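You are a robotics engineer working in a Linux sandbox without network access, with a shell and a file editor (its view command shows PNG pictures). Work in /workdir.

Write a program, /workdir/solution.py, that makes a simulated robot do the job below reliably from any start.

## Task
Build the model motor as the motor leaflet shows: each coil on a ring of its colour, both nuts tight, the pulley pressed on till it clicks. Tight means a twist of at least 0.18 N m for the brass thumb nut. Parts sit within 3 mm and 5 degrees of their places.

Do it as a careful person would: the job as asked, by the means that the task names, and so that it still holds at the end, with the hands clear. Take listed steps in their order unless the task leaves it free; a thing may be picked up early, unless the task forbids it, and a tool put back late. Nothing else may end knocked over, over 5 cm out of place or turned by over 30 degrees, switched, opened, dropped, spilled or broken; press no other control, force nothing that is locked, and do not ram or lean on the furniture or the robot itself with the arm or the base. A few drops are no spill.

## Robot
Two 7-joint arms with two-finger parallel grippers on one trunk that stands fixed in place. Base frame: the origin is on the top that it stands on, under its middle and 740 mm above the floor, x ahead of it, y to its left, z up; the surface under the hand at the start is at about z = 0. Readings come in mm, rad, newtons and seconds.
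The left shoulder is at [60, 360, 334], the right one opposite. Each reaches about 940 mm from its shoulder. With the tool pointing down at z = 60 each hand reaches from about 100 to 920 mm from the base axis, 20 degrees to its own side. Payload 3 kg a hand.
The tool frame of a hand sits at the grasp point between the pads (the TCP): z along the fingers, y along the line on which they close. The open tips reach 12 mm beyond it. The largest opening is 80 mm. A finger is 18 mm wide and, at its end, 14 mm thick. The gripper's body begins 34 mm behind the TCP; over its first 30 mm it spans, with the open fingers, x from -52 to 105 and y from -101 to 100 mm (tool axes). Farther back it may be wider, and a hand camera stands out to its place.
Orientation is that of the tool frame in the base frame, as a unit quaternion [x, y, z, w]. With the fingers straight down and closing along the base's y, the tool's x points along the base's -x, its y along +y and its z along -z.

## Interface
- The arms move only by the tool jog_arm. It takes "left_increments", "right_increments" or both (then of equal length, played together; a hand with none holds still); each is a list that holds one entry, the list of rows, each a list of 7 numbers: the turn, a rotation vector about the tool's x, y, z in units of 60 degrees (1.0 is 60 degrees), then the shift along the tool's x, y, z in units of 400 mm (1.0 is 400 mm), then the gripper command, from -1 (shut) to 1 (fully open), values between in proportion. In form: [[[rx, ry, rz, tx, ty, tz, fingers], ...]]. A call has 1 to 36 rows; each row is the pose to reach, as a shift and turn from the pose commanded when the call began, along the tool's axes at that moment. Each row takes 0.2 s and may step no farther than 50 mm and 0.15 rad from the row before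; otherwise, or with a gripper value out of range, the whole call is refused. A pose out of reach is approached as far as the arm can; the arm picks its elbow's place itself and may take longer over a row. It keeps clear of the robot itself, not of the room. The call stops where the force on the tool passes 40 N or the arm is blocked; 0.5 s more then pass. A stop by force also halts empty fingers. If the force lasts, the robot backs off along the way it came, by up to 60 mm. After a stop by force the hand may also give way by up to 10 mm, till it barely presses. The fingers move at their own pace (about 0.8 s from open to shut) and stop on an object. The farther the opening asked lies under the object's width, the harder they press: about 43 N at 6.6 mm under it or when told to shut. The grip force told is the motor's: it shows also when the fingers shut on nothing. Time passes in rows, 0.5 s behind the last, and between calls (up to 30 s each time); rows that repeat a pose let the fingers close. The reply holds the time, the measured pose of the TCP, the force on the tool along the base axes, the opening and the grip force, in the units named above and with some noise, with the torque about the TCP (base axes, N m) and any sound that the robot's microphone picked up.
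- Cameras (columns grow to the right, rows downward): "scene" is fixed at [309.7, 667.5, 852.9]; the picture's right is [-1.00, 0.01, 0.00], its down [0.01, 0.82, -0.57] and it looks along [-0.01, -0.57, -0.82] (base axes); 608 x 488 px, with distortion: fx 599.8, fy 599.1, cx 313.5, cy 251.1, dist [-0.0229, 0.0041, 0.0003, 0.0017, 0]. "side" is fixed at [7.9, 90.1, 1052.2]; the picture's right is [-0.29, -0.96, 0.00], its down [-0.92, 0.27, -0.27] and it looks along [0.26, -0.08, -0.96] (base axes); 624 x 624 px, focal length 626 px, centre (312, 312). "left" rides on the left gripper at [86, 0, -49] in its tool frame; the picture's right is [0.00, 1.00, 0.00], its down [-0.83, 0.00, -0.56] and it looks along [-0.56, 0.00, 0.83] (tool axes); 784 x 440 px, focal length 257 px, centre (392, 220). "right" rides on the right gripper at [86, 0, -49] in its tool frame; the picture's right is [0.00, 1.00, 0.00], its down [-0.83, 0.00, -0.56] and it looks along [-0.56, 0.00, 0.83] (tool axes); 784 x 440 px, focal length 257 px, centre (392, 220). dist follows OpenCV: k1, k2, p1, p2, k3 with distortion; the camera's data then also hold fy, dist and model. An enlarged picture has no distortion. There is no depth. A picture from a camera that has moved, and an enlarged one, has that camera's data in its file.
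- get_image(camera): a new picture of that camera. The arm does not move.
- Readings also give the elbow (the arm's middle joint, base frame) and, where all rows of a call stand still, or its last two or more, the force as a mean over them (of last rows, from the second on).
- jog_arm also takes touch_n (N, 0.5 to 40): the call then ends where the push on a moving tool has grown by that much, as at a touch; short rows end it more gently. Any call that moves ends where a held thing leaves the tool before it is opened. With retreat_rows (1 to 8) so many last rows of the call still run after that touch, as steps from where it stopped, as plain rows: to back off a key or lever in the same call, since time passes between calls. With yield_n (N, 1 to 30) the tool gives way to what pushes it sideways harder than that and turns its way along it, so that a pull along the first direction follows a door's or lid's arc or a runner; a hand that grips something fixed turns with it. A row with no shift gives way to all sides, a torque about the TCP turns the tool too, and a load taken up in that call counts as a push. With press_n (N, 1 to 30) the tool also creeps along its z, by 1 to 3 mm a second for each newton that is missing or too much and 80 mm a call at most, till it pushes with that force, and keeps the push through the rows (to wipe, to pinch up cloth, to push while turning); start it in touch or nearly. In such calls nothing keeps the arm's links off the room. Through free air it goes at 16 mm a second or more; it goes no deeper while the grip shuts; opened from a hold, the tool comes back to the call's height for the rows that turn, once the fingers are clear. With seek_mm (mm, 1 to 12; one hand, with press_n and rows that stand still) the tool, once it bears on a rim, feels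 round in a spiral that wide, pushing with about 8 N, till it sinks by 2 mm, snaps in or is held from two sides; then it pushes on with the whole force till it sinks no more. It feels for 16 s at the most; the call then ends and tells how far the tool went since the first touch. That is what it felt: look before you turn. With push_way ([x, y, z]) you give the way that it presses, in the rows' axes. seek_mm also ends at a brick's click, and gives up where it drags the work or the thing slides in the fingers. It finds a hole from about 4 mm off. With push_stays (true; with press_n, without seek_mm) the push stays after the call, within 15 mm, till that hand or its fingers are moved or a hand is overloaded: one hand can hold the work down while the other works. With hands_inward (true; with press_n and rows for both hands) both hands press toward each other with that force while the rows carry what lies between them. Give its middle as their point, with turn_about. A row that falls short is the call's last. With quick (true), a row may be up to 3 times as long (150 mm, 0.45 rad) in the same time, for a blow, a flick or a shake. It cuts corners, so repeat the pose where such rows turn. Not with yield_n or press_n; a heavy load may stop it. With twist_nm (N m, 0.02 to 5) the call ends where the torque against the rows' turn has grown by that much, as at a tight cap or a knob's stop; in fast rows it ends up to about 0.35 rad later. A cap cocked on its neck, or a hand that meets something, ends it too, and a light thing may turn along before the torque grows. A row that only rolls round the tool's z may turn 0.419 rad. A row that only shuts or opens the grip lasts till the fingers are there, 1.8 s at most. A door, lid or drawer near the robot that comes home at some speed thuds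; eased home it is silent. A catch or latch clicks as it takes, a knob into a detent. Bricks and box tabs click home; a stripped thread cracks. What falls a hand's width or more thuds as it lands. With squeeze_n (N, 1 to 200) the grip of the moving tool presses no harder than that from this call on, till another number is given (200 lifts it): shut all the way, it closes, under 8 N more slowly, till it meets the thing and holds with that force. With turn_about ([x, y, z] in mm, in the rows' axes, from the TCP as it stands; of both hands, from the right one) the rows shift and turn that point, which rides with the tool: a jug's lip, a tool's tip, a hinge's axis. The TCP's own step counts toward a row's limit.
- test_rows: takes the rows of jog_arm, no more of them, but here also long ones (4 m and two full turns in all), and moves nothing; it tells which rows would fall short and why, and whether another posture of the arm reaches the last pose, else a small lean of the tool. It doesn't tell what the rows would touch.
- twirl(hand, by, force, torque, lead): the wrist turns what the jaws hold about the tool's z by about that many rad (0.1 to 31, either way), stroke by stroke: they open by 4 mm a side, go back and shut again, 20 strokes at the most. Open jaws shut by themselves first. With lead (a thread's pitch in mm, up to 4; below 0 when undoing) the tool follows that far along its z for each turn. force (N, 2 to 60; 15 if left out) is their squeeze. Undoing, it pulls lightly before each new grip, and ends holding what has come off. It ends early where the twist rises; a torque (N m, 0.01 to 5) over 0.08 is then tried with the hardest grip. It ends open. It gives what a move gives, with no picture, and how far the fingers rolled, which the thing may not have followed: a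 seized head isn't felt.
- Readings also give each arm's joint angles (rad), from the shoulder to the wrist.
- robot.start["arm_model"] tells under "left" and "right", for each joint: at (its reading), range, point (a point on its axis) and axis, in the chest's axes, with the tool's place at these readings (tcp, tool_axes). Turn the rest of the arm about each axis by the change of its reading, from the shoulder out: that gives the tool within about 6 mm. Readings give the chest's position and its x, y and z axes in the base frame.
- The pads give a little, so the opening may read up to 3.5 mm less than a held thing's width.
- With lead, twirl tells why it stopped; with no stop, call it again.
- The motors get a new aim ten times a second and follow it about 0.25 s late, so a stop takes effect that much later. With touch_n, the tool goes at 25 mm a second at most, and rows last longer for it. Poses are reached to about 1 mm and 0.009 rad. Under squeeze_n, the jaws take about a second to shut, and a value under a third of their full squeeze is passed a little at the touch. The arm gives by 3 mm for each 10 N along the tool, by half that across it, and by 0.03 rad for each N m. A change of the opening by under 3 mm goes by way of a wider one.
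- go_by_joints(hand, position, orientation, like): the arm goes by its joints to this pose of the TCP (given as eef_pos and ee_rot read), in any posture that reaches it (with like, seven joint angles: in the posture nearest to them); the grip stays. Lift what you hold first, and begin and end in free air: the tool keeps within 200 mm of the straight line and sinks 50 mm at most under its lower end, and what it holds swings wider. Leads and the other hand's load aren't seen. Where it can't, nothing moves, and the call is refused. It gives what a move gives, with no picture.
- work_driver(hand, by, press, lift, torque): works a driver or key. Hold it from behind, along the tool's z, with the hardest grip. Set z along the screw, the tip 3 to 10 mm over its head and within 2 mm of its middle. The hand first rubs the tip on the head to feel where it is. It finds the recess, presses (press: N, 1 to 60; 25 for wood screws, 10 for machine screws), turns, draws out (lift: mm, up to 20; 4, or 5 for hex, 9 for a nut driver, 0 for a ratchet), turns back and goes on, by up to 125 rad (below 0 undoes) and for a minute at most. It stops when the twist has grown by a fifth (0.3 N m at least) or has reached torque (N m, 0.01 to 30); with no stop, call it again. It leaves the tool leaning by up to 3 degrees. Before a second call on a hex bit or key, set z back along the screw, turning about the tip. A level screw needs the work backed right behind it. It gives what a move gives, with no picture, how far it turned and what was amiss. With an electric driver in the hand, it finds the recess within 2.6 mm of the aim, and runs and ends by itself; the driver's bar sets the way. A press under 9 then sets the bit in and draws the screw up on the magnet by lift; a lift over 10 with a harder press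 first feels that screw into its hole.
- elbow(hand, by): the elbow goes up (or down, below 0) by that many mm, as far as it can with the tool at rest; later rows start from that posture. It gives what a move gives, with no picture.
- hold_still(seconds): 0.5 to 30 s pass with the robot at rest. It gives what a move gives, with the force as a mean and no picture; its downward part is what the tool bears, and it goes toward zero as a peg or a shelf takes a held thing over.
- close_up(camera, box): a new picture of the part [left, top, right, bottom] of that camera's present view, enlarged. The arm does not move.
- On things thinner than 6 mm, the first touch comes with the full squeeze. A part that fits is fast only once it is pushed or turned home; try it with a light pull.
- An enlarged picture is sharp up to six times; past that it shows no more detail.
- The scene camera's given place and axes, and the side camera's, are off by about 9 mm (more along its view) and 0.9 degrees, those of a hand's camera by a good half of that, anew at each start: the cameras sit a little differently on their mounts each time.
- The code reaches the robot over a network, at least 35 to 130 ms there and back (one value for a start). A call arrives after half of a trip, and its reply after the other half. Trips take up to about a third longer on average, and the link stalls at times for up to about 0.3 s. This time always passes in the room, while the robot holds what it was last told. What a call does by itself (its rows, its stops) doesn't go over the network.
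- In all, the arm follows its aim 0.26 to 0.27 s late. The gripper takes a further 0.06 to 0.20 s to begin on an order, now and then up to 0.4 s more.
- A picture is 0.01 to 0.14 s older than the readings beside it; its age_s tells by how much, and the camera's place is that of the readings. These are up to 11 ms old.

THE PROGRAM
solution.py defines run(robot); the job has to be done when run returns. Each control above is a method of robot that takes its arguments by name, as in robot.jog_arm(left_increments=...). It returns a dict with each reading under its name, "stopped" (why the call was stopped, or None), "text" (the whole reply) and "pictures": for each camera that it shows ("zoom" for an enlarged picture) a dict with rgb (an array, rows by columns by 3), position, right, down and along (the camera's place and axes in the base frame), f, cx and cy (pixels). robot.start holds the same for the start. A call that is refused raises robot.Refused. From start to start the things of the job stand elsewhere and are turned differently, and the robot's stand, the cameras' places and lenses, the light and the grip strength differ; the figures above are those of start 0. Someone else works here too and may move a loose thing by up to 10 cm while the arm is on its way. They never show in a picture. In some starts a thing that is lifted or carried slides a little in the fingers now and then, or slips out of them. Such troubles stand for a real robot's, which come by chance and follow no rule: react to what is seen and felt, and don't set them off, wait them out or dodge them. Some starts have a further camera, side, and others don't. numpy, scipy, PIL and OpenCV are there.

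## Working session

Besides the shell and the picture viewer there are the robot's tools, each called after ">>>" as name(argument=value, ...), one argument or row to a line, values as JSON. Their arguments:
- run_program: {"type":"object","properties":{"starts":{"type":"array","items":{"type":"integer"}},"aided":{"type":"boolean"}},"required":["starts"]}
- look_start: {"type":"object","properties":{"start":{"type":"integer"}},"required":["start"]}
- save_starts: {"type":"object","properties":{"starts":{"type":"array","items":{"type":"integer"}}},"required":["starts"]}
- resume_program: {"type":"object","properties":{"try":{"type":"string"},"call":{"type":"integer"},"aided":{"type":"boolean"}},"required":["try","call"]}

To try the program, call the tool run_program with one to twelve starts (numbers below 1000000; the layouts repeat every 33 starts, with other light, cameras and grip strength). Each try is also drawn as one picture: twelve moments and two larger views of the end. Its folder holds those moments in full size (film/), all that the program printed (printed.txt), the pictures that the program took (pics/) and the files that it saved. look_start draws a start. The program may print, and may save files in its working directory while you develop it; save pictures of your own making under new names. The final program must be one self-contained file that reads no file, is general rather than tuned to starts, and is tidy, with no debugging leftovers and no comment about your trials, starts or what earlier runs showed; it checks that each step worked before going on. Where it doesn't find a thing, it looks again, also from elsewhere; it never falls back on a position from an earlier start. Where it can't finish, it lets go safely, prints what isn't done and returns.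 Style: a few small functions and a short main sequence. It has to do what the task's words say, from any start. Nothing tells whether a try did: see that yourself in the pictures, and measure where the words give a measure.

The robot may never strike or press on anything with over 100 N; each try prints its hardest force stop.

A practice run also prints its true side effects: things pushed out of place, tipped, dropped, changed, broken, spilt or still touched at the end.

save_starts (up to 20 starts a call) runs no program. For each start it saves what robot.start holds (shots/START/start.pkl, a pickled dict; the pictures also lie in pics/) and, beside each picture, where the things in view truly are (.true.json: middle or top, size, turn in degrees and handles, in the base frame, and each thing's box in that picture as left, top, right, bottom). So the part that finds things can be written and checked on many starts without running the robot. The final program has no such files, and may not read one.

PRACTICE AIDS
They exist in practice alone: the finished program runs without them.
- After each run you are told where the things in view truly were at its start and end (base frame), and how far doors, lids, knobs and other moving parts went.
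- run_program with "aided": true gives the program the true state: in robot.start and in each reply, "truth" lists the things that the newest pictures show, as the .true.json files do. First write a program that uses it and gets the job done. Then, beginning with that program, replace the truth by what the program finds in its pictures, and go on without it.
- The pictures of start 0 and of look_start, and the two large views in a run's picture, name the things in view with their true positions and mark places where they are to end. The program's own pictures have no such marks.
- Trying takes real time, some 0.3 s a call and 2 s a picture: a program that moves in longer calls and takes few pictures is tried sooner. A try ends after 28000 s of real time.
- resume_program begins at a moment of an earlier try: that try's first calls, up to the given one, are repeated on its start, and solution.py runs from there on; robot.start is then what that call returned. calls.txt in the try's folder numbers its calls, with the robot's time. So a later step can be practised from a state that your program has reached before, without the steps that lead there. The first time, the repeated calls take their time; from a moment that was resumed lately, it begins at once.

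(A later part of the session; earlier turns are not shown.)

View /workdir/v/sc0.png

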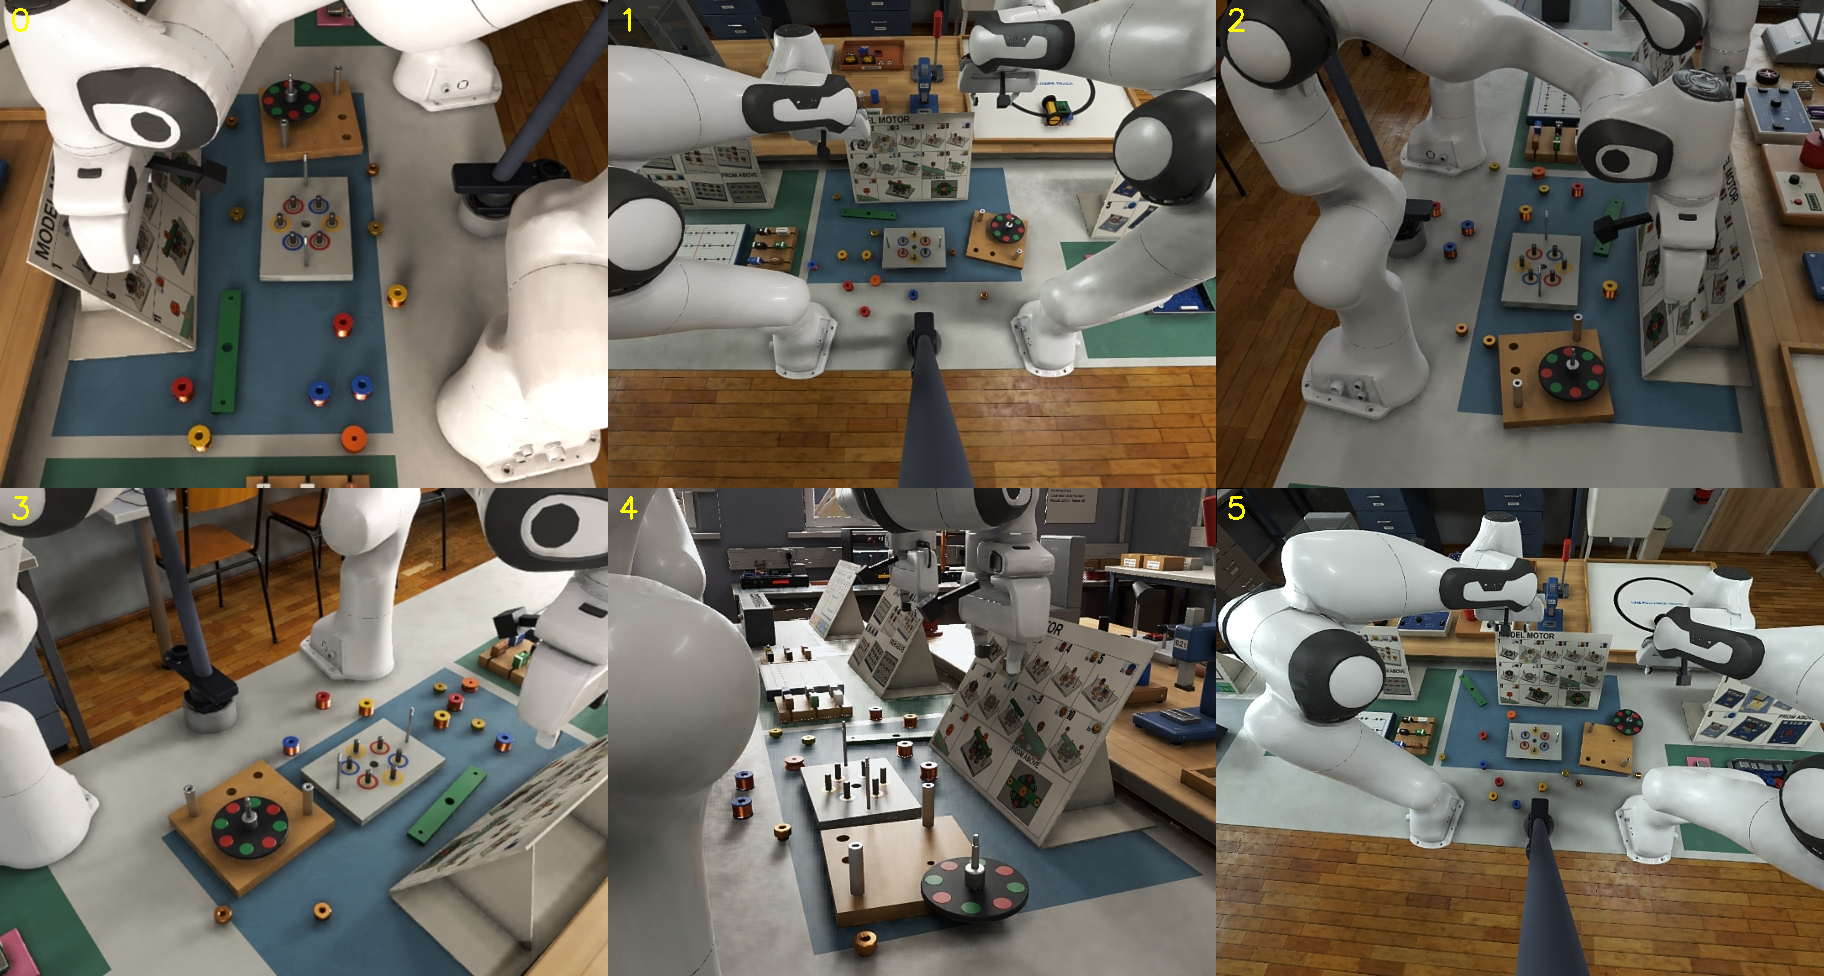

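View /workdir/v/sc6.png

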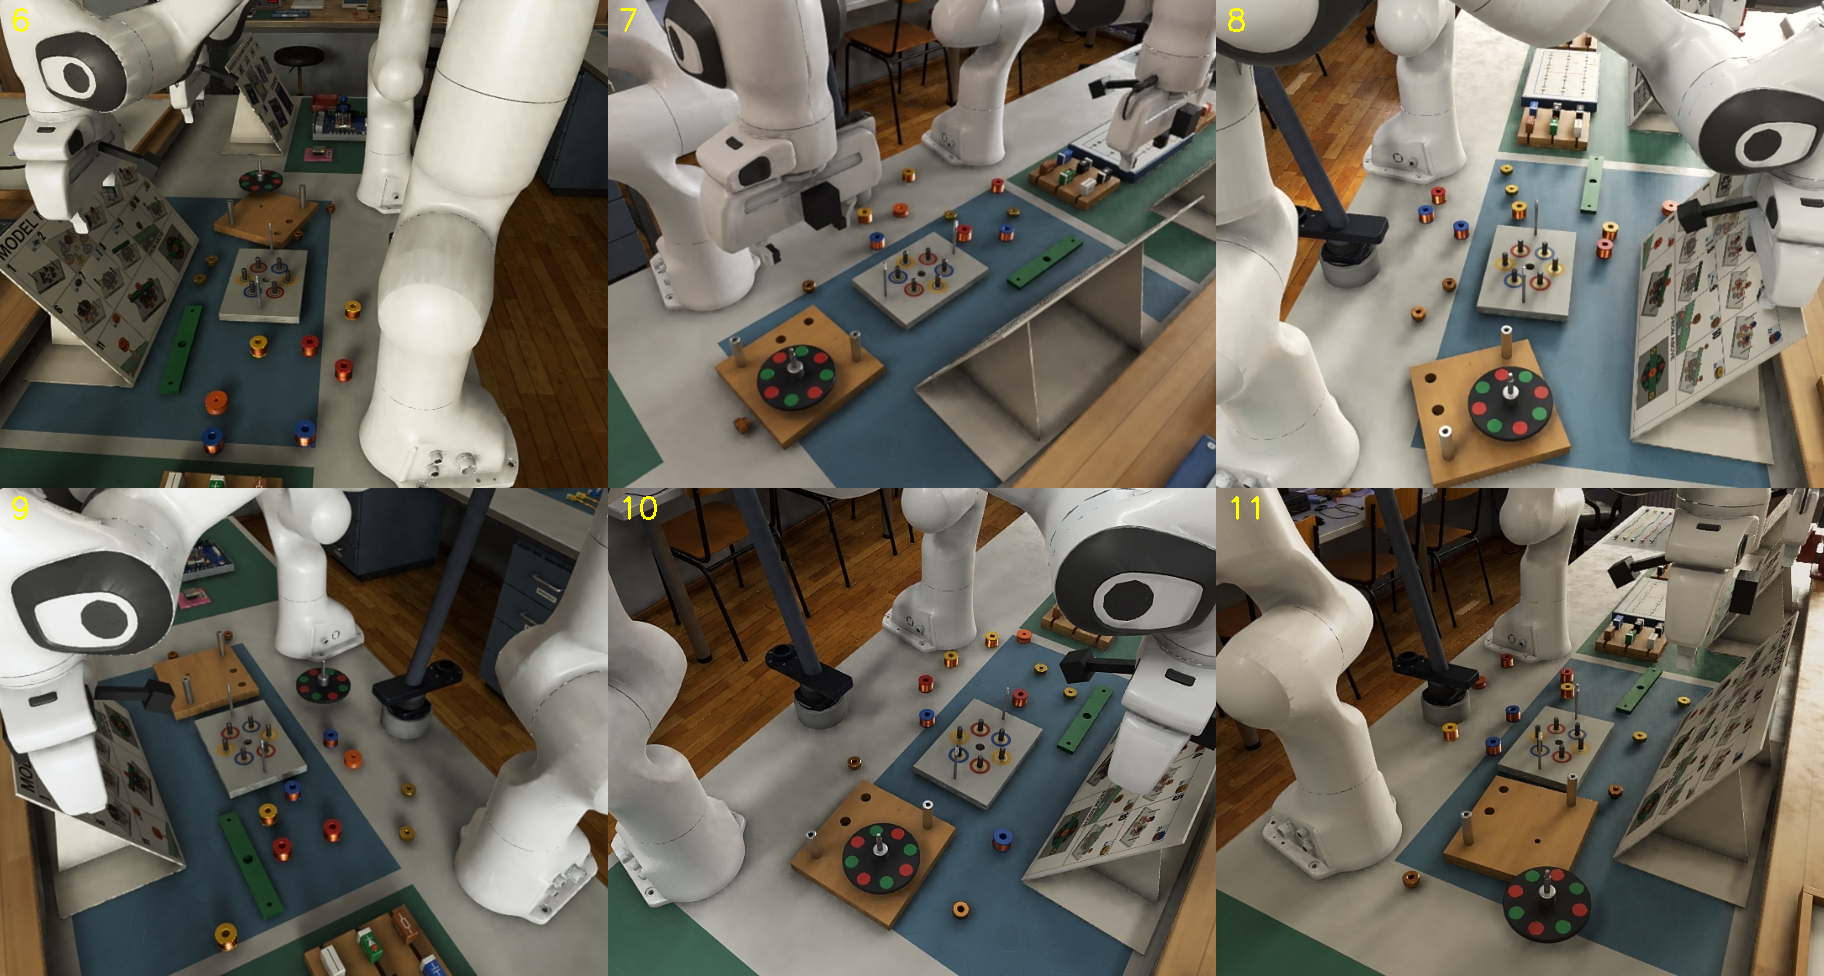

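```bash
cd /workdir; cat > truth.py <<'E'
import json,glob,pickle,numpy as np
def things(i):
    out=[]
    for f in glob.glob(f'/workdir/shots/{i}/pics/*.true.json'):
        for t in json.load(open(f))['things']:
            if not any(o['name']==t['name'] and o['centre']==t['centre'] for o in out): out.append(t)
    return sorted(out,key=lambda t:t['name'])
E
python3 -c "
from truth import *
for i in range(33):
    s=pickle.load(open(f'shots/{i}/start.pkl','rb'))
    T=things(i)
    print(i,len(T),'L',np.round(s['left_eef_pos']).astype(int).tolist(),'R',np.round(s['right_eef_pos']).astype(int).tolist(),s['left_ee_rot'],s['right_ee_rot'],list(s['pictures']))
    for t in T:
        if t['name'] in('motor leaflet','magnet rotor','bearing bridge'): print('    ',t['name'],t['centre'],t['yaw'],end='')
    P=np.array([t['centre'] for t in T if t['name'] not in('motor leaflet',)])
    print('  range',P.min(0),P.max(0))
names={}
for i in range(33):
    for t in things(i): names.setdefault(t['name'],set()).add((tuple(t['size']),tuple(t['foot_top_z']),t['tilt']))
for k,v in names.items(): print(k,v)
"
```

```text
0 16 L [502, 232, 300] R [572, -265, 299] [0.0, 1.0, 0.0, 0.0] [0.0, 1.0, 0.0, 0.0] ['scene', 'right', 'left', 'side']
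     bearing bridge [435.0, 255.0, 5.0] -90.0     magnet rotor [342.0, -253.0, 56.0] -84.0     motor leaflet [595.0, 53.0, 133.0] -86.0  range [ 172. -303.    5.] [493. 396.  56.]
1 16 L [486, 236, 307] R [608, -195, 349] [0.0, 1.0, 0.0, 0.0] [0.0, 1.0, 0.0, 0.0] ['scene', 'right', 'left', 'side']
     bearing bridge [457.0, 197.0, 5.0] -95.0     magnet rotor [372.0, -288.0, 56.0] -105.0  range [  97. -302.    5.] [884. 367. 337.]
2 16 L [648, 175, 256] R [515, -383, 321] [0.0, 1.0, 0.0, 0.0] [0.0, 1.0, 0.0, 0.0] ['scene', 'right', 'left', 'side']
     bearing bridge [452.0, 93.0, 5.0] -101.0     magnet rotor [388.0, -359.0, 56.0] -80.0  range [  48. -415.    5.] [853. 302. 103.]
3 16 L [482, 468, 284] R [604, 89, 333] [0.0, 1.0, 0.0, 0.0] [0.0, 1.0, 0.0, 0.0] ['scene', 'right', 'left', 'side']
     bearing bridge [452.0, 169.0, 5.0] 97.0     magnet rotor [300.0, -124.0, 56.0] -89.0     motor leaflet [602.0, 174.0, 133.0] -92.0  range [ 117. -231.    5.] [463. 461.  56.]
4 16 L [492, 399, 255] R [485, -4, 244] [0.0, 1.0, 0.0, 0.0] [0.0, 1.0, 0.0, 0.0] ['scene', 'right', 'left', 'side']
     bearing bridge [446.0, 369.0, 5.0] 172.0     magnet rotor [372.0, -217.0, 52.0] 18.0     motor leaflet [598.0, 105.0, 133.0] -88.0  range [ 140. -237.    5.] [498. 518.  52.]
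5 16 L [546, 118, 351] R [428, -351, 315] [0.0, 1.0, 0.0, 0.0] [0.0, 1.0, -0.001, 0.0] ['scene', 'right', 'left', 'side']
     bearing bridge [558.0, 321.0, 5.0] 39.0     magnet rotor [408.0, -332.0, 52.0] -141.0     motor leaflet [580.0, -17.0, 133.0] -91.0  range [  67. -354.    5.] [558. 382.  52.]
6 16 L [522, 201, 289] R [516, -302, 249] [0.0, 1.0, 0.0, 0.0] [0.0, 1.0, 0.0, 0.0] ['scene', 'right', 'left', 'side']
     bearing bridge [441.0, 204.0, 5.0] -87.0     magnet rotor [382.0, -349.0, 52.0] -100.0     motor leaflet [592.0, 85.0, 133.0] -90.0  range [ 141. -349.    5.] [454. 391.  52.]
7 16 L [566, 140, 311] R [416, -346, 324] [0.0, 1.0, 0.0, 0.0] [0.0, 1.0, -0.001, 0.0] ['scene', 'right', 'left', 'side']
     bearing bridge [442.0, 148.0, 5.0] -91.0     magnet rotor [373.0, -376.0, 56.0] -88.0     motor leaflet [593.0, -40.0, 133.0] -93.0  range [  40. -471.    5.] [442. 267.  56.]
8 16 L [601, 355, 335] R [608, -191, 269] [0.0, 1.0, 0.0, 0.0] [0.0, 1.0, 0.0, 0.0] ['scene', 'right', 'left', 'side']
     bearing bridge [414.0, 318.0, 5.0] -93.0     magnet rotor [324.0, -264.0, 56.0] -65.0     motor leaflet [598.0, -72.0, 133.0] -93.0  range [  96. -341.    5.] [572. 332.  56.]
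9 16 L [567, 171, 301] R [575, -244, 282] [0.0, 1.0, 0.0, 0.0] [0.0, 1.0, 0.0, 0.0] ['scene', 'right', 'left', 'side']
     bearing bridge [408.0, 168.0, 5.0] -89.0     magnet rotor [117.0, -140.0, 52.0] -91.0     motor leaflet [597.0, -74.0, 133.0] -89.0  range [ 100. -456.    5.] [480. 274.  52.]
10 16 L [466, 411, 324] R [577, -68, 331] [0.0, 1.0, 0.0, 0.0] [0.0, 1.0, 0.0, 0.0] ['scene', 'right', 'left', 'side']
     bearing bridge [442.0, 274.0, 5.0] -90.0     magnet rotor [313.0, -209.0, 56.0] -88.0     motor leaflet [596.0, 103.0, 133.0] -91.0  range [ 132. -253.    5.] [448. 432.  56.]
11 16 L [571, 264, 338] R [497, -179, 352] [0.0, 1.0, 0.0, 0.0] [0.0, 1.0, 0.0, 0.0] ['scene', 'right', 'left', 'side']
     bearing bridge [345.0, 254.0, 5.0] -95.0     magnet rotor [398.0, -372.0, 52.0] -174.0     motor leaflet [547.0, -27.0, 133.0] -92.0  range [   4. -400.    5.] [445. 254.  52.]
12 16 L [524, -5, 343] R [498, -395, 335] [0.0, 1.0, 0.0, 0.0] [0.0, 1.0, 0.0, 0.0] ['scene', 'right', 'left', 'side']
     bearing bridge [435.0, 155.0, 5.0] -90.0     magnet rotor [371.0, -382.0, 56.0] -93.0     motor leaflet [569.0, -58.0, 133.0] -91.0  range [  97. -417.    5.] [435. 286.  56.]
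13 16 L [678, 171, 288] R [513, -207, 265] [0.0, 1.0, 0.0, 0.0] [0.0, 1.0, 0.0, 0.0] ['scene', 'right', 'left', 'side']
     bearing bridge [450.0, 128.0, 5.0] -94.0     magnet rotor [360.0, -450.0, 52.0] 69.0  range [  91. -450.    5.] [853. 301. 103.]
14 16 L [558, -51, 275] R [403, -537, 269] [0.0, 1.0, 0.0, 0.0] [0.0, 1.0, 0.0, 0.0] ['scene', 'right', 'left', 'side']
     bearing bridge [469.0, 172.0, 5.0] 105.0     magnet rotor [411.0, -504.0, 52.0] -150.0     motor leaflet [602.0, -173.0, 133.0] -93.0  range [  56. -504.    5.] [469. 172.  52.]
15 16 L [552, 89, 255] R [457, -416, 307] [0.0, 1.0, 0.0, 0.0] [0.0, 1.0, 0.0, 0.0] ['scene', 'right', 'left', 'side']
     bearing bridge [501.0, 261.0, 5.0] 155.0     magnet rotor [487.0, -401.0, 52.0] 15.0     motor leaflet [609.0, -66.0, 133.0] -92.0  range [ 140. -418.    5.] [501. 261.  52.]
16 16 L [553, -86, 322] R [394, -577, 321] [0.0, 1.0, 0.0, 0.0] [0.0, 1.0, 0.0, 0.0] ['scene', 'right', 'left', 'side']
     bearing bridge [461.0, 145.0, 5.0] -179.0     magnet rotor [406.0, -497.0, 52.0] -37.0     motor leaflet [588.0, -159.0, 133.0] -91.0  range [ 127. -497.    5.] [461. 145.  52.]
17 16 L [557, -71, 282] R [393, -486, 319] [0.0, 1.0, 0.0, 0.0] [0.0, 1.0, 0.0, 0.0] ['scene', 'right', 'left', 'side']
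     bearing bridge [425.0, 54.0, 5.0] -90.0     magnet rotor [327.0, -433.0, 56.0] -86.0     motor leaflet [592.0, -213.0, 133.0] -97.0  range [  65. -479.    5.] [614. 126.  56.]
18 16 L [593, -40, 338] R [465, -485, 297] [0.0, 1.0, 0.0, 0.0] [0.0, 1.0, 0.0, 0.0] ['scene', 'right', 'left', 'side']
     bearing bridge [374.0, 187.0, 5.0] -9.0     magnet rotor [380.0, -465.0, 56.0] -102.0     motor leaflet [602.0, -175.0, 133.0] -94.0  range [  92. -485.    5.] [467. 187.  56.]
19 16 L [68, 780, 352] R [624, 37, 287] [0.0, 1.0, 0.0, 0.0] [0.0, 1.0, 0.0, 0.0] ['scene', 'right', 'left', 'side']
     bearing bridge [354.0, 576.0, 5.0] -165.0     magnet rotor [349.0, -198.0, 52.0] 69.0     motor leaflet [576.0, 227.0, 133.0] -90.0  range [  82. -198.    5.] [435. 576.  52.]
20 16 L [547, 258, 285] R [508, -227, 247] [0.0, 1.0, 0.0, 0.0] [0.0, 1.0, 0.0, 0.0] ['scene', 'right', 'left', 'side']
     bearing bridge [504.0, 407.0, 5.0] -113.0     magnet rotor [438.0, -346.0, 44.0] 21.0  range [ 162. -346.    5.] [504. 409.  50.]
21 16 L [542, -46, 307] R [474, -514, 353] [0.0, 1.0, 0.0, 0.0] [0.0, 1.0, 0.0, 0.0] ['scene', 'right', 'left', 'side']
     bearing bridge [450.0, -161.0, 5.0] -84.0     magnet rotor [303.0, -557.0, 56.0] -103.0     motor leaflet [611.0, -314.0, 133.0] -88.0  range [  90. -575.    5.] [450.  89.  56.]
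22 16 L [555, -106, 352] R [398, -528, 333] [0.0, 1.0, 0.0, 0.0] [0.0, 1.0, 0.0, 0.0] ['scene', 'right', 'left', 'side']
     bearing bridge [389.0, -232.0, 5.0] -90.0     magnet rotor [40.0, -625.0, 52.0] 102.0     motor leaflet [550.0, -457.0, 133.0] -94.0  range [  18. -761.    5.] [417. -53.  52.]
23 16 L [610, 99, 337] R [537, -414, 318] [0.0, 1.0, 0.0, 0.0] [0.0, 1.0, 0.0, 0.0] ['scene', 'right', 'left', 'side']
     bearing bridge [482.0, 290.0, 5.0] -176.0     magnet rotor [443.0, -446.0, 52.0] 62.0     motor leaflet [596.0, -50.0, 133.0] -90.0  range [  52. -446.    5.] [482. 290.  52.]
24 16 L [552, 94, 254] R [569, -366, 323] [0.0, 1.0, 0.0, 0.0] [0.0, 1.0, 0.0, 0.0] ['scene', 'right', 'left', 'side']
     bearing bridge [416.0, 250.0, 5.0] -94.0     magnet rotor [390.0, -394.0, 52.0] -52.0     motor leaflet [589.0, -64.0, 133.0] -85.0  range [ 108. -394.    5.] [519. 311.  52.]
25 16 L [554, 77, 245] R [506, -459, 352] [0.0, 1.0, 0.0, 0.0] [0.0, 1.0, 0.0, 0.0] ['scene', 'right', 'left', 'side']
     bearing bridge [415.0, 241.0, 5.0] -126.0     magnet rotor [405.0, -471.0, 52.0] -15.0     motor leaflet [612.0, -93.0, 133.0] -89.0  range [  38. -471.    5.] [459. 283.  52.]
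26 16 L [506, 164, 288] R [587, -237, 264] [0.0, 1.0, 0.0, 0.0] [0.0, 1.0, 0.0, 0.0] ['scene', 'right', 'left', 'side']
     bearing bridge [391.0, 255.0, 5.0] -91.0     magnet rotor [359.0, -374.0, 52.0] -153.0     motor leaflet [546.0, -4.0, 133.0] -87.0  range [  86. -374.    5.] [539. 416.  52.]
27 16 L [484, 177, 247] R [539, -250, 316] [0.0, 1.0, 0.0, 0.0] [0.0, 1.0, 0.0, 0.0] ['scene', 'right', 'left', 'side']
     bearing bridge [435.0, 155.0, 5.0] -90.0     magnet rotor [427.0, -378.0, 52.0] -173.0     motor leaflet [572.0, -44.0, 133.0] -88.0  range [ 116. -445.    5.] [539. 299.  52.]
28 16 L [555, 74, 334] R [426, -369, 340] [0.0, 1.0, 0.0, 0.0] [0.0, 1.0, -0.001, -0.001] ['scene', 'right', 'left', 'side']
     bearing bridge [540.0, 260.0, 5.0] -7.0     magnet rotor [369.0, -314.0, 56.0] -84.0     motor leaflet [596.0, -164.0, 133.0] -85.0  range [ 153. -429.    5.] [540. 260.  56.]
29 16 L [662, 136, 311] R [486, -320, 330] [0.0, 1.0, 0.0, 0.0] [0.0, 1.0, 0.0, 0.0] ['scene', 'right', 'left', 'side']
     bearing bridge [368.0, 252.0, 5.0] -84.0     magnet rotor [24.0, -183.0, 52.0] -27.0  range [ -13. -349.    5.] [797. 306.  98.]
30 16 L [527, 264, 271] R [627, -233, 267] [0.0, 1.0, 0.0, 0.0] [0.0, 1.0, 0.0, 0.0] ['scene', 'right', 'left', 'side']
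     bearing bridge [393.0, 364.0, 5.0] -74.0     magnet rotor [422.0, -213.0, 52.0] 98.0     motor leaflet [583.0, 179.0, 133.0] -88.0  range [ 144. -226.    5.] [538. 457.  52.]
31 16 L [559, 338, 292] R [651, -168, 298] [0.0, 1.0, 0.0, 0.0] [0.0, 1.0, 0.0, 0.0] ['scene', 'right', 'left', 'side']
     bearing bridge [441.0, 71.0, 5.0] -80.0     magnet rotor [429.0, -279.0, 52.0] -14.0  range [ 120. -327.    5.] [884. 366. 337.]
32 16 L [556, 69, 256] R [546, -312, 256] [0.0, 1.0, 0.0, 0.0] [0.0, 1.0, 0.0, 0.0] ['scene', 'right', 'left', 'side']
     bearing bridge [457.0, 271.0, 5.0] 105.0     magnet rotor [413.0, -360.0, 52.0] 179.0     motor leaflet [602.0, -95.0, 133.0] -88.0  range [  97. -426.    5.] [457. 284.  52.]Traceback (most recent call last):
  File "<string>", line 13, in <module>
    for t in things(i): names.setdefault(t['name'],set()).add((tuple(t['size']),tuple(t['foot_top_z']),t['tilt']))
                                                                     ~^^^^^^^^
KeyError: 'size'
```

```bash
cd /workdir; python3 -c "
from truth import *
names={}
for i in range(33):
    for t in things(i):
        if 'size' not in t: print(i,t); continue
        names.setdefault(t['name'],{}).setdefault((tuple(t['size']),tuple(t['foot_top_z']),t['tilt']),[]).append(i)
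for k,v in names.items(): 
    for a,b in v.items(): print(k,a,b if len(b)<20 else len(b))
for i in (20,22,29,19):
    for t in things(i): print(i,t['name'],t.get('centre'),t.get('tilt'))
import cv2
for g in (12,18,24,30):
    ims=[]
    for i in range(g,min(g+6,33)):
        s=pickle.load(open(f'shots/{i}/start.pkl','rb'))
        im=s['pictures']['scene']['rgb'][:,:,::-1].copy()
        cv2.putText(im,str(i),(10,30),0,1,(0,255,255),2)
        ims.append(im)
    while len(ims)<6: ims.append(ims[0]*0)
    cv2.imwrite(f'v/sc{g}.png',np.vstack([np.hstack(ims[:3]),np.hstack(ims[3:])]))
"
```

```text
1 {'name': 'press lever', 'centre': [884.0, -47.0, 337.0], 'handles': [[860.0, -48.0, 413.0]], 'moves': 'turns', 'axis': [0.0, -1.0, 0.0], 'pivot': [920.0, -48.0, 220.0], 'now': -0.0, 'shut_open': [0.0, 90.0]}
2 {'name': 'dynamo trainer load dial', 'centre': [853.0, 170.0, 103.0], 'handles': [[853.0, 170.0, 106.0]], 'moves': 'turns', 'axis': [0.0, 0.0, -1.0], 'pivot': [853.0, 170.0, 95.0], 'now': 0.0, 'shut_open': [0.0, 100.0]}
13 {'name': 'dynamo trainer load dial', 'centre': [853.0, 170.0, 103.0], 'handles': [[853.0, 170.0, 106.0]], 'moves': 'turns', 'axis': [0.0, 0.0, -1.0], 'pivot': [853.0, 170.0, 95.0], 'now': 0.0, 'shut_open': [0.0, 100.0]}
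29 {'name': 'dynamo trainer drain button', 'centre': [797.0, 145.0, 98.0], 'handles': [[797.0, 145.0, 101.0]], 'moves': 'slides', 'axis': [0.0, 0.0, -1.0], 'now': -0.0, 'shut_open': [0.0, 3.0], 'box': [128, 92, 137, 100]}
31 {'name': 'press lever', 'centre': [884.0, -47.0, 337.0], 'handles': [[860.0, -48.0, 413.0]], 'moves': 'turns', 'axis': [0.0, -1.0, 0.0], 'pivot': [920.0, -48.0, 220.0], 'now': -0.0, 'shut_open': [0.0, 90.0], 'box': [45, 116, 59, 165]}
bearing bridge ((200.0, 32.0, 10.0), (0.0, 10.0), 0) 33
belt pulley ((34.0, 34.0, 16.0), (0.0, 16.0), 0) 33
blue coil ((30.0, 30.0, 24.0), (0.0, 24.0), 0) 66
brass thumb nut ((26.0, 26.0, 15.0), (0.0, 15.0), 0) 66
bronze bush ((24.0, 24.0, 18.0), (0.0, 18.0), 0) 61
bronze bush ((24.0, 24.0, 18.0), (0.0, 18.0), 180) [1]
bronze bush ((24.0, 24.0, 18.0), (-3.0, 26.0), 90) [5, 7]
bronze bush ((24.0, 24.0, 18.0), (-5.0, 29.0), 90) [20, 22]
magnet rotor ((116.0, 116.0, 104.0), (4.0, 108.0), 0) [0, 1, 2, 3, 7, 8, 10, 12, 17, 18, 21, 28]
magnet rotor ((116.0, 116.0, 104.0), (0.0, 104.0), 0) 20
magnet rotor ((116.0, 116.0, 104.0), (-37.0, 126.0), 34) [20]
motor leaflet ((420.0, 193.0, 265.0), (0.0, 265.0), 0) 27
red coil ((30.0, 30.0, 24.0), (0.0, 24.0), 0) 66
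spacer tube ((16.0, 16.0, 60.0), (20.0, 80.0), 0) 66
yellow coil ((30.0, 30.0, 24.0), (0.0, 24.0), 0) 66
rotor stand ((190.0, 185.0, 34.0), (0.0, 34.0), 0) [20]
20 bearing bridge [504.0, 407.0, 5.0] 0
20 belt pulley [440.0, 117.0, 8.0] 0
20 blue coil [162.0, 48.0, 12.0] 0
20 blue coil [203.0, 409.0, 12.0] 0
20 brass thumb nut [327.0, 187.0, 8.0] 0
20 brass thumb nut [241.0, 194.0, 8.0] 0
20 bronze bush [240.0, -125.0, 12.0] 90
20 bronze bush [295.0, -326.0, 9.0] 0
20 magnet rotor [438.0, -346.0, 44.0] 34
20 red coil [429.0, -7.0, 12.0] 0
20 red coil [398.0, 236.0, 12.0] 0
20 rotor stand [359.0, -206.0, 17.0] 0
20 spacer tube [296.0, -271.0, 50.0] 0
20 spacer tube [409.0, -130.0, 50.0] 0
20 yellow coil [438.0, 48.0, 12.0] 0
20 yellow coil [221.0, 249.0, 12.0] 0
22 bearing bridge [389.0, -232.0, 5.0] 0
22 belt pulley [231.0, -258.0, 8.0] 0
22 blue coil [305.0, -198.0, 12.0] 0
22 blue coil [18.0, -228.0, 12.0] 0
22 brass thumb nut [71.0, -194.0, 8.0] 0
22 brass thumb nut [383.0, -470.0, 8.0] 0
22 bronze bush [369.0, -432.0, 9.0] 0
22 bronze bush [417.0, -486.0, 12.0] 90
22 magnet rotor [40.0, -625.0, 52.0] 0
22 motor leaflet [550.0, -457.0, 133.0] 0
22 red coil [140.0, -65.0, 12.0] 0
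22 red coil [351.0, -53.0, 12.0] 0
22 spacer tube [224.0, -761.0, 50.0] 0
22 spacer tube [349.0, -632.0, 50.0] 0
22 yellow coil [135.0, -517.0, 12.0] 0
22 yellow coil [279.0, -122.0, 12.0] 0
29 bearing bridge [368.0, 252.0, 5.0] 0
29 belt pulley [278.0, 270.0, 8.0] 0
29 blue coil [191.0, 306.0, 12.0] 0
29 blue coil [-13.0, 179.0, 12.0] 0
29 brass thumb nut [571.0, 217.0, 8.0] 0
29 brass thumb nut [150.0, 103.0, 8.0] 0
29 bronze bush [310.0, 125.0, 9.0] 0
29 bronze bush [129.0, -39.0, 9.0] 0
29 dynamo trainer drain button [797.0, 145.0, 98.0] None
29 magnet rotor [24.0, -183.0, 52.0] 0
29 red coil [105.0, 42.0, 12.0] 0
29 red coil [254.0, 145.0, 12.0] 0
29 spacer tube [253.0, -349.0, 50.0] 0
29 spacer tube [331.0, -187.0, 50.0] 0
29 yellow coil [98.0, 156.0, 12.0] 0
29 yellow coil [178.0, 193.0, 12.0] 0
19 bearing bridge [354.0, 576.0, 5.0] 0
19 belt pulley [179.0, 370.0, 8.0] 0
19 blue coil [435.0, 162.0, 12.0] 0
19 blue coil [388.0, 486.0, 12.0] 0
19 brass thumb nut [429.0, 334.0, 8.0] 0
19 brass thumb nut [180.0, 285.0, 8.0] 0
19 bronze bush [175.0, -91.0, 9.0] 0
19 bronze bush [149.0, 106.0, 9.0] 0
19 magnet rotor [349.0, -198.0, 52.0] 0
19 motor leaflet [576.0, 227.0, 133.0] 0
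19 red coil [362.0, 401.0, 12.0] 0
19 red coil [284.0, 450.0, 12.0] 0
19 spacer tube [237.0, -49.0, 50.0] 0
19 spacer tube [358.0, 84.0, 50.0] 0
19 yellow coil [82.0, 502.0, 12.0] 0
19 yellow coil [218.0, 458.0, 12.0] 0
```

View /workdir/v/sc18.png

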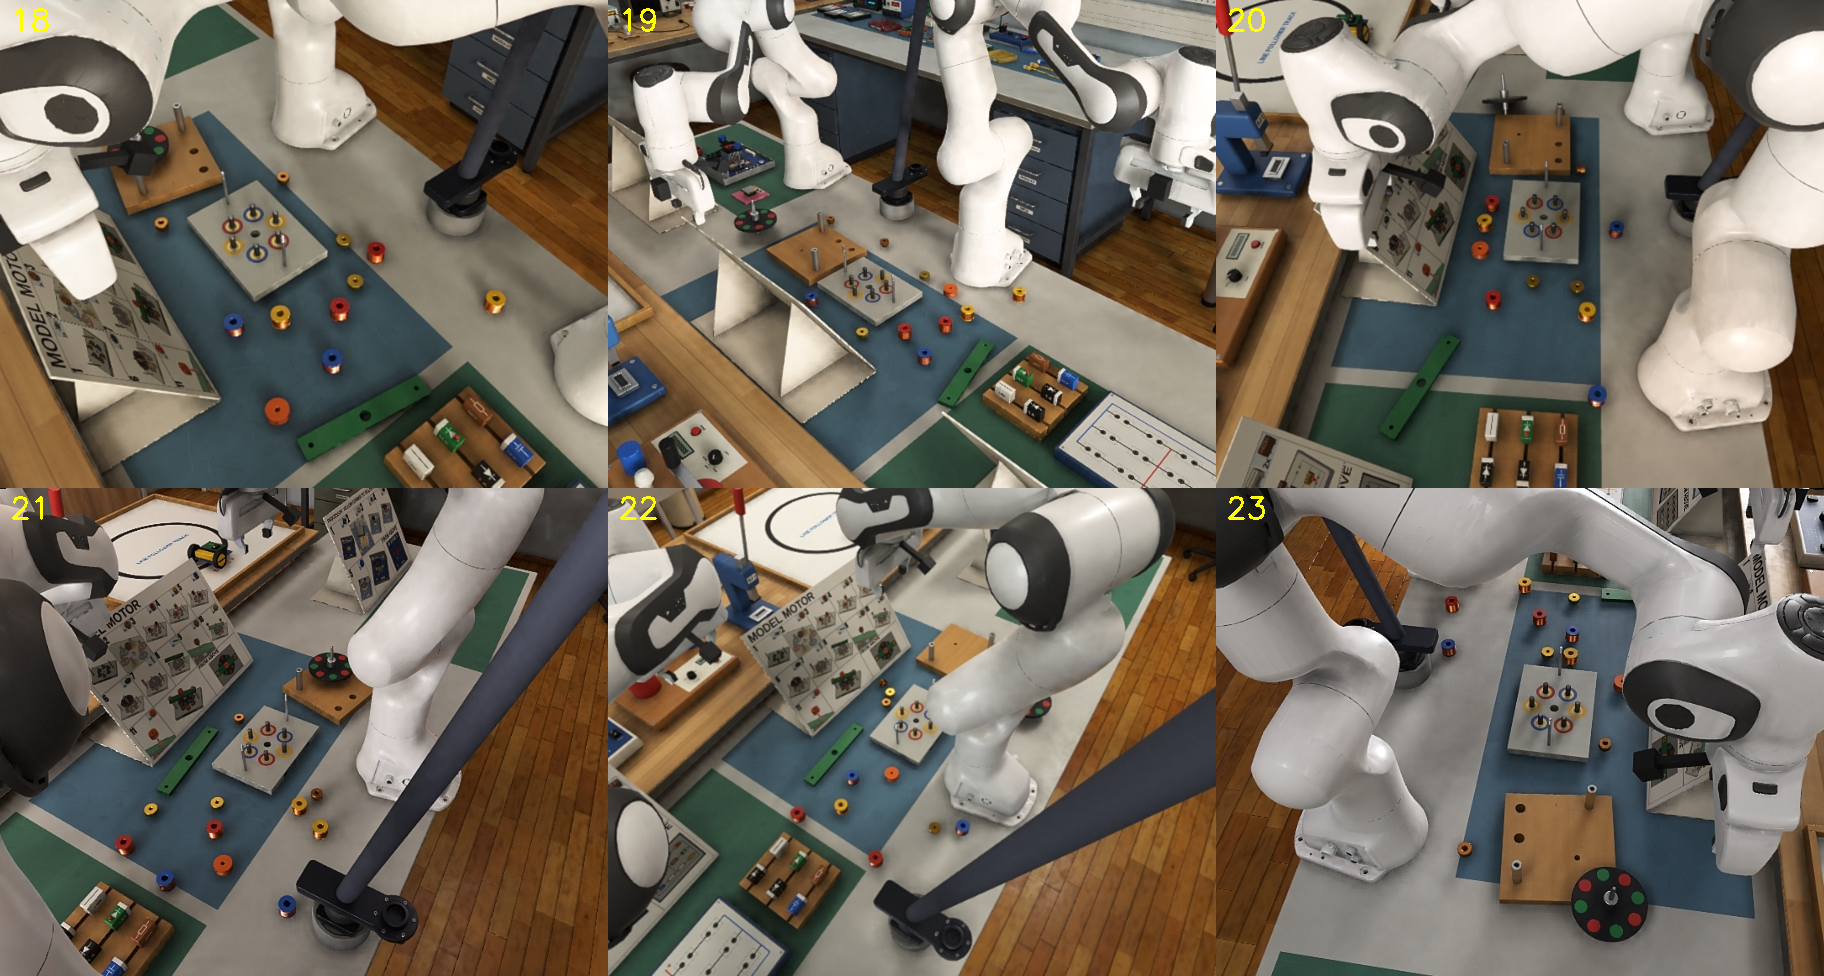

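```bash
cd /workdir; cat > solution.py <<'E'
import numpy as np, cv2
def run(robot):
    print([m for m in dir(robot) if not m.startswith('_')])
    for i,b in enumerate([[120,10,370,260],[140,40,265,165],[245,20,370,145],[130,120,255,245],[240,90,365,215],[220,230,380,390]]):
        r=robot.close_up(camera='side',box=b)
        print(r['text']); print({k:(v if k!='rgb' else v.shape) for k,v in r['pictures']['zoom'].items()})
    for b in [[0,110,220,330],[200,110,420,330],[0,220,220,440],[200,220,420,440]]:
        r=robot.close_up(camera='left',box=b)
        print({k:(v if k!='rgb' else v.shape) for k,v in r['pictures']['zoom'].items()})
    r=robot.get_image(camera='left'); print(r['text'], list(r))
    r=robot.jog_arm(left_increments=[[[0,0,0,0.1,0,0,1]]]); print(r['text'], list(r), list(r['pictures']))
    r=robot.test_rows(left_increments=[[[0,0,0,0.1,0,0,1],[0,0,0,2,0,0,1]]]); print(r['text'], list(r))
E
```

```text
(no output)
```

>>> run_program(
  starts=[0],
)

```text
start 0: the program ran to its end; ended at 2 s after 13 calls; force stops 0; side effects: none; picture: runs/003_start0/film.png
truly, at the start (base frame, mm): red coil middle [493.0, 323.0, 12.0], turned -106.0 degrees; yellow coil middle [172.0, 171.0, 12.0], turned -48.0 degrees; blue coil middle [297.0, 331.0, 12.0], turned 114.0 degrees; red coil middle [259.0, 221.0, 12.0], turned -152.0 degrees; yellow coil middle [462.0, 393.0, 12.0], turned -53.0 degrees; blue coil middle [237.0, 322.0, 12.0], turned -76.0 degrees; spacer tube middle [251.0, -303.0, 50.0], turned -84.0 degrees; spacer tube middle [354.0, -155.0, 50.0], turned -84.0 degrees; bronze bush middle [460.0, -228.0, 9.0], turned 97.0 degrees; magnet rotor middle [342.0, -253.0, 56.0], turned -84.0 degrees; bearing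 bridge middle [435.0, 255.0, 5.0], turned -90.0 degrees; bronze bush middle [192.0, -99.0, 9.0], turned 90.0 degrees; brass thumb nut middle [197.0, 35.0, 8.0], turned -42.0 degrees; brass thumb nut middle [436.0, 1.0, 8.0], turned -90.0 degrees; belt pulley middle [251.0, 396.0, 8.0], turned 7.0 degrees; motor leaflet middle [595.0, 53.0, 133.0], turned -86.0 degrees
truly, at the end (base frame, mm): red coil middle [493.0, 323.0, 12.0], turned -106.0 degrees; yellow coil middle [172.0, 171.0, 12.0], turned -48.0 degrees; blue coil middle [297.0, 331.0, 12.0], turned 114.0 degrees; red coil middle [259.0, 221.0, 12.0], turned -152.0 degrees; yellow coil middle [462.0, 393.0, 12.0], turned -53.0 degrees; blue coil middle [237.0, 322.0, 12.0], turned -76.0 degrees; spacer tube middle [251.0, -303.0, 50.0], turned -84.0 degrees; spacer tube middle [354.0, -155.0, 50.0], turned -84.0 degrees; bronze bush middle [460.0, -228.0, 9.0], turned 97.0 degrees; magnet rotor middle [342.0, -253.0, 56.0], turned -84.0 degrees; bearing bridge middle [435.0, 255.0, 5.0], turned -90.0 degrees; bronze bush middle [192.0, -99.0, 9.0], turned 90.0 degrees; brass thumb nut middle [197.0, 35.0, 8.0], turned -42.0 degrees; brass thumb nut middle [436.0, 1.0, 8.0], turned -90.0 degrees; belt pulley middle [251.0, 396.0, 8.0], turned 7.0 degrees; motor leaflet middle [595.0, 53.0, 133.0], turned -86.0 degrees
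4, 624, 3)}
{'position': array([417.2, 232.2, 349.4]), 'right': array([7.e-04, 1.e+00, 7.e-04]), 'down': array([ 0.8273, -0.001 ,  0.5618]), 'along': array([ 5.618e-01,  3.000e-04, -8.273e-01]), 'f': 513.8, 'cx': 784.0, 'cy': 220.0, 'age_s': 0.054, 'rgb': (440, 784, 3)}
{'position': array([417.2, 232.2, 349.4]), 'right': array([7.e-04, 1.e+00, 7.e-04]), 'down': array([ 0.8273, -0.001 ,  0.5618]), 'along': array([ 5.618e-01,  3.000e-04, -8.273e-01]), 'f': 513.8, 'cx': 556.0, 'cy': 220.0, 'age_s': 0.047, 'rgb': (440, 784, 3)}
{'position': array([417.2, 232.1, 349.4]), 'right': array([7.e-04, 1.e+00, 7.e-04]), 'down': array([ 0.8272, -0.001 ,  0.5618]), 'along': array([ 5.618e-01,  2.000e-04, -8.272e-01]), 'f': 513.8, 'cx': 784.0, 'cy': 0.0, 'age_s': 0.05, 'rgb': (440, 784, 3)}
{'position': array([417.2, 232.1, 349.4]), 'right': array([7.e-04, 1.e+00, 6.e-04]), 'down': array([ 0.8272, -0.001 ,  0.5619]), 'along': array([ 5.619e-01,  2.000e-04, -8.272e-01]), 'f': 513.8, 'cx': 556.0, 'cy': 0.0, 'age_s': 0.043, 'rgb': (440, 784, 3)}
taken ['stopped', 'text', 'taken', 'pictures']
time_s: 1.5
left_eef_pos: [462.1, 231.5, 301.4]
left_ee_rot: [0.0, 1.0, 0.0, 0.002]
left_contact_force: [-0.2, -0.1, 0.8]
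left_wrist_torque: [-0.04, -0.02, 0.03]
left_width: 80.2
left_grip_force: 0.0
left_joint angles: [0.161, -0.347, 0.143, 2.522, 0.059, 0.962, 0.264]
left_elbow: [28.6, 352.9, 657.4]
right_eef_pos: [572.0, -265.5, 299.0]
right_ee_rot: [0.0, 1.0, 0.0, 0.0]
right_contact_force: [-1.0, 1.1, -0.3]
right_wrist_torque: [-0.03, -0.02, 0.0]
right_width: 80.0
right_grip_force: 0.0
right_joint angles: [0.108, -0.044, 0.073, 2.21, 0.003, 0.976, 0.18]
right_elbow: [124.1, -345.5, 650.3]
left joints allow a turn about the tool's z of: [4.712, -1.92]
chest position: [-0.0, 0.1, 333.9]
chest axes: [[1.0, -0.0001, 0.0], [0.0001, 1.0, 0.0], [0.0, 0.0, 1.0]] ['stopped', 'text', 'time_s', 'left_eef_pos', 'left_ee_rot', 'left_contact_force', 'left_wrist_torque', 'left_width', 'left_grip_force', 'left_joint angles', 'left_elbow', 'right_eef_pos', 'right_ee_rot', 'right_contact_force', 'right_wrist_torque', 'right_width', 'right_grip_force', 'right_joint angles', 'right_elbow', "left joints allow a turn about the tool's z of", 'chest position', 'chest axes', 'pictures'] []
left hand would fall short: row 2 (row 2: the arm would meet the robot's body; short by 534.0 mm and 0.0 rad; another posture of the arm reaches the last pose) ['stopped', 'text', 'left hand would fall short', 'pictures']
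```

```bash
cd /workdir; ls runs/003_start0 runs/003_start0/*/; head -c 1500 runs/003_start0/printed.txt; cat runs/003_start0/calls.txt
```

```text
runs/003_start0:
calls.txt
film
film.png
pics
printed.txt
solution.py

runs/003_start0/film/:
00_0s.png
01_0s.png
02_0s.png
03_0s.png
04_0s.png
05_0s.png
06_2s.png
07_2s.png
08_2s.png
09_2s.png
10_2s.png
11_2s.png

runs/003_start0/pics/:
000_left.json
000_left.png
000_right.json
000_right.png
000_scene.json
000_scene.png
000_side.json
000_side.png
001_zoom.json
001_zoom.png
002_zoom.json
002_zoom.png
003_zoom.json
003_zoom.png
004_zoom.json
004_zoom.png
005_zoom.json
005_zoom.png
006_zoom.json
006_zoom.png
007_zoom.json
007_zoom.png
008_zoom.json
008_zoom.png
009_zoom.json
009_zoom.png
010_zoom.json
010_zoom.png
011_left.json
011_left.png
['Refused', 'start']
2.50 times; it has an f, cx and cy of its own
{'position': array([   7.9,   90.1, 1052.2]), 'right': array([-0.2852, -0.9585,  0.    ]), 'down': array([-0.9236,  0.2748, -0.2673]), 'along': array([ 0.2562, -0.0762, -0.9636]), 'f': 1563.3, 'cx': 479.2, 'cy': 753.8, 'age_s': 0.035, 'rgb': (624, 624, 3)}
4.99 times; it has an f, cx and cy of its own
{'position': array([   7.9,   90.1, 1052.2]), 'right': array([-0.2852, -0.9585,  0.    ]), 'down': array([-0.9236,  0.2748, -0.2673]), 'along': array([ 0.2562, -0.0762, -0.9636]), 'f': 3126.6, 'cx': 858.6, 'cy': 1357.8, 'age_s': 0.028, 'rgb': (624, 624, 3)}
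4.99 times; it has an f, cx and cy of its own
{'position': array([   7.9,   90.1, 1052.2]), 'right': array([-0.2852, -0.9585,  0.    ]), 'down': array([-0.9236,  0.2748, -0.2673]), 'along': array([ 0.2562, -0.0762, -0.9636]), 'f': 3126.6, 'cx': 334.5, 'cy': 1457.7, 'age_s': 0.031, 'rgb': (624, 624, 3)}
4.99 times; it has an f, cx and cy of its own
{'position': array([   7.9,   90.1, 1052.2]), 'right': array([-0.2852, -0.9585,  0.    ]), 'down': array([-0.9236,  0.2748, -0.2673]), 'along': array([ 0.2562, -0.0762, -0.9636]), 'f': 3126.6, 'cx': 908.5, 'cy': 958.5, 'age_s': 0.024, 'rgb': (624, 624, 3)}
4.99 times; it has an f, cx and cy of its own
{'position': array([   7.9,   90.1, 1052.2]), 'right': array([-0.2852, -0.9585,  0.    ]), 'down': array([-0.9236,  0.2748, -0.2673]), 'along': array([ 0.2562, -0.0762, -0.9636]), 'f': 3126.6, 'cx': 359.4, 'cy': 1108.2,1 0.1 s close_up
2 0.1 s close_up
3 0.2 s close_up
4 0.3 s close_up
5 0.3 s close_up
6 0.4 s close_up
7 0.5 s close_up
8 0.5 s close_up
9 0.6 s close_up
10 0.7 s close_up
11 0.7 s get_image
12 1.5 s jog_arm
13 1.6 s test_rows
```

```bash
cd /workdir; python3 -c "
import cv2,numpy as np
p='runs/003_start0/pics/'
I=[cv2.imread(p+f'{i:03d}_zoom.png') for i in range(1,11)]
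cv2.imwrite('v/a.png',np.vstack([np.hstack([I[1],I[2],I[0]]),np.hstack([I[3],I[4],I[5]])]))
"
```

```text
(no output)
```

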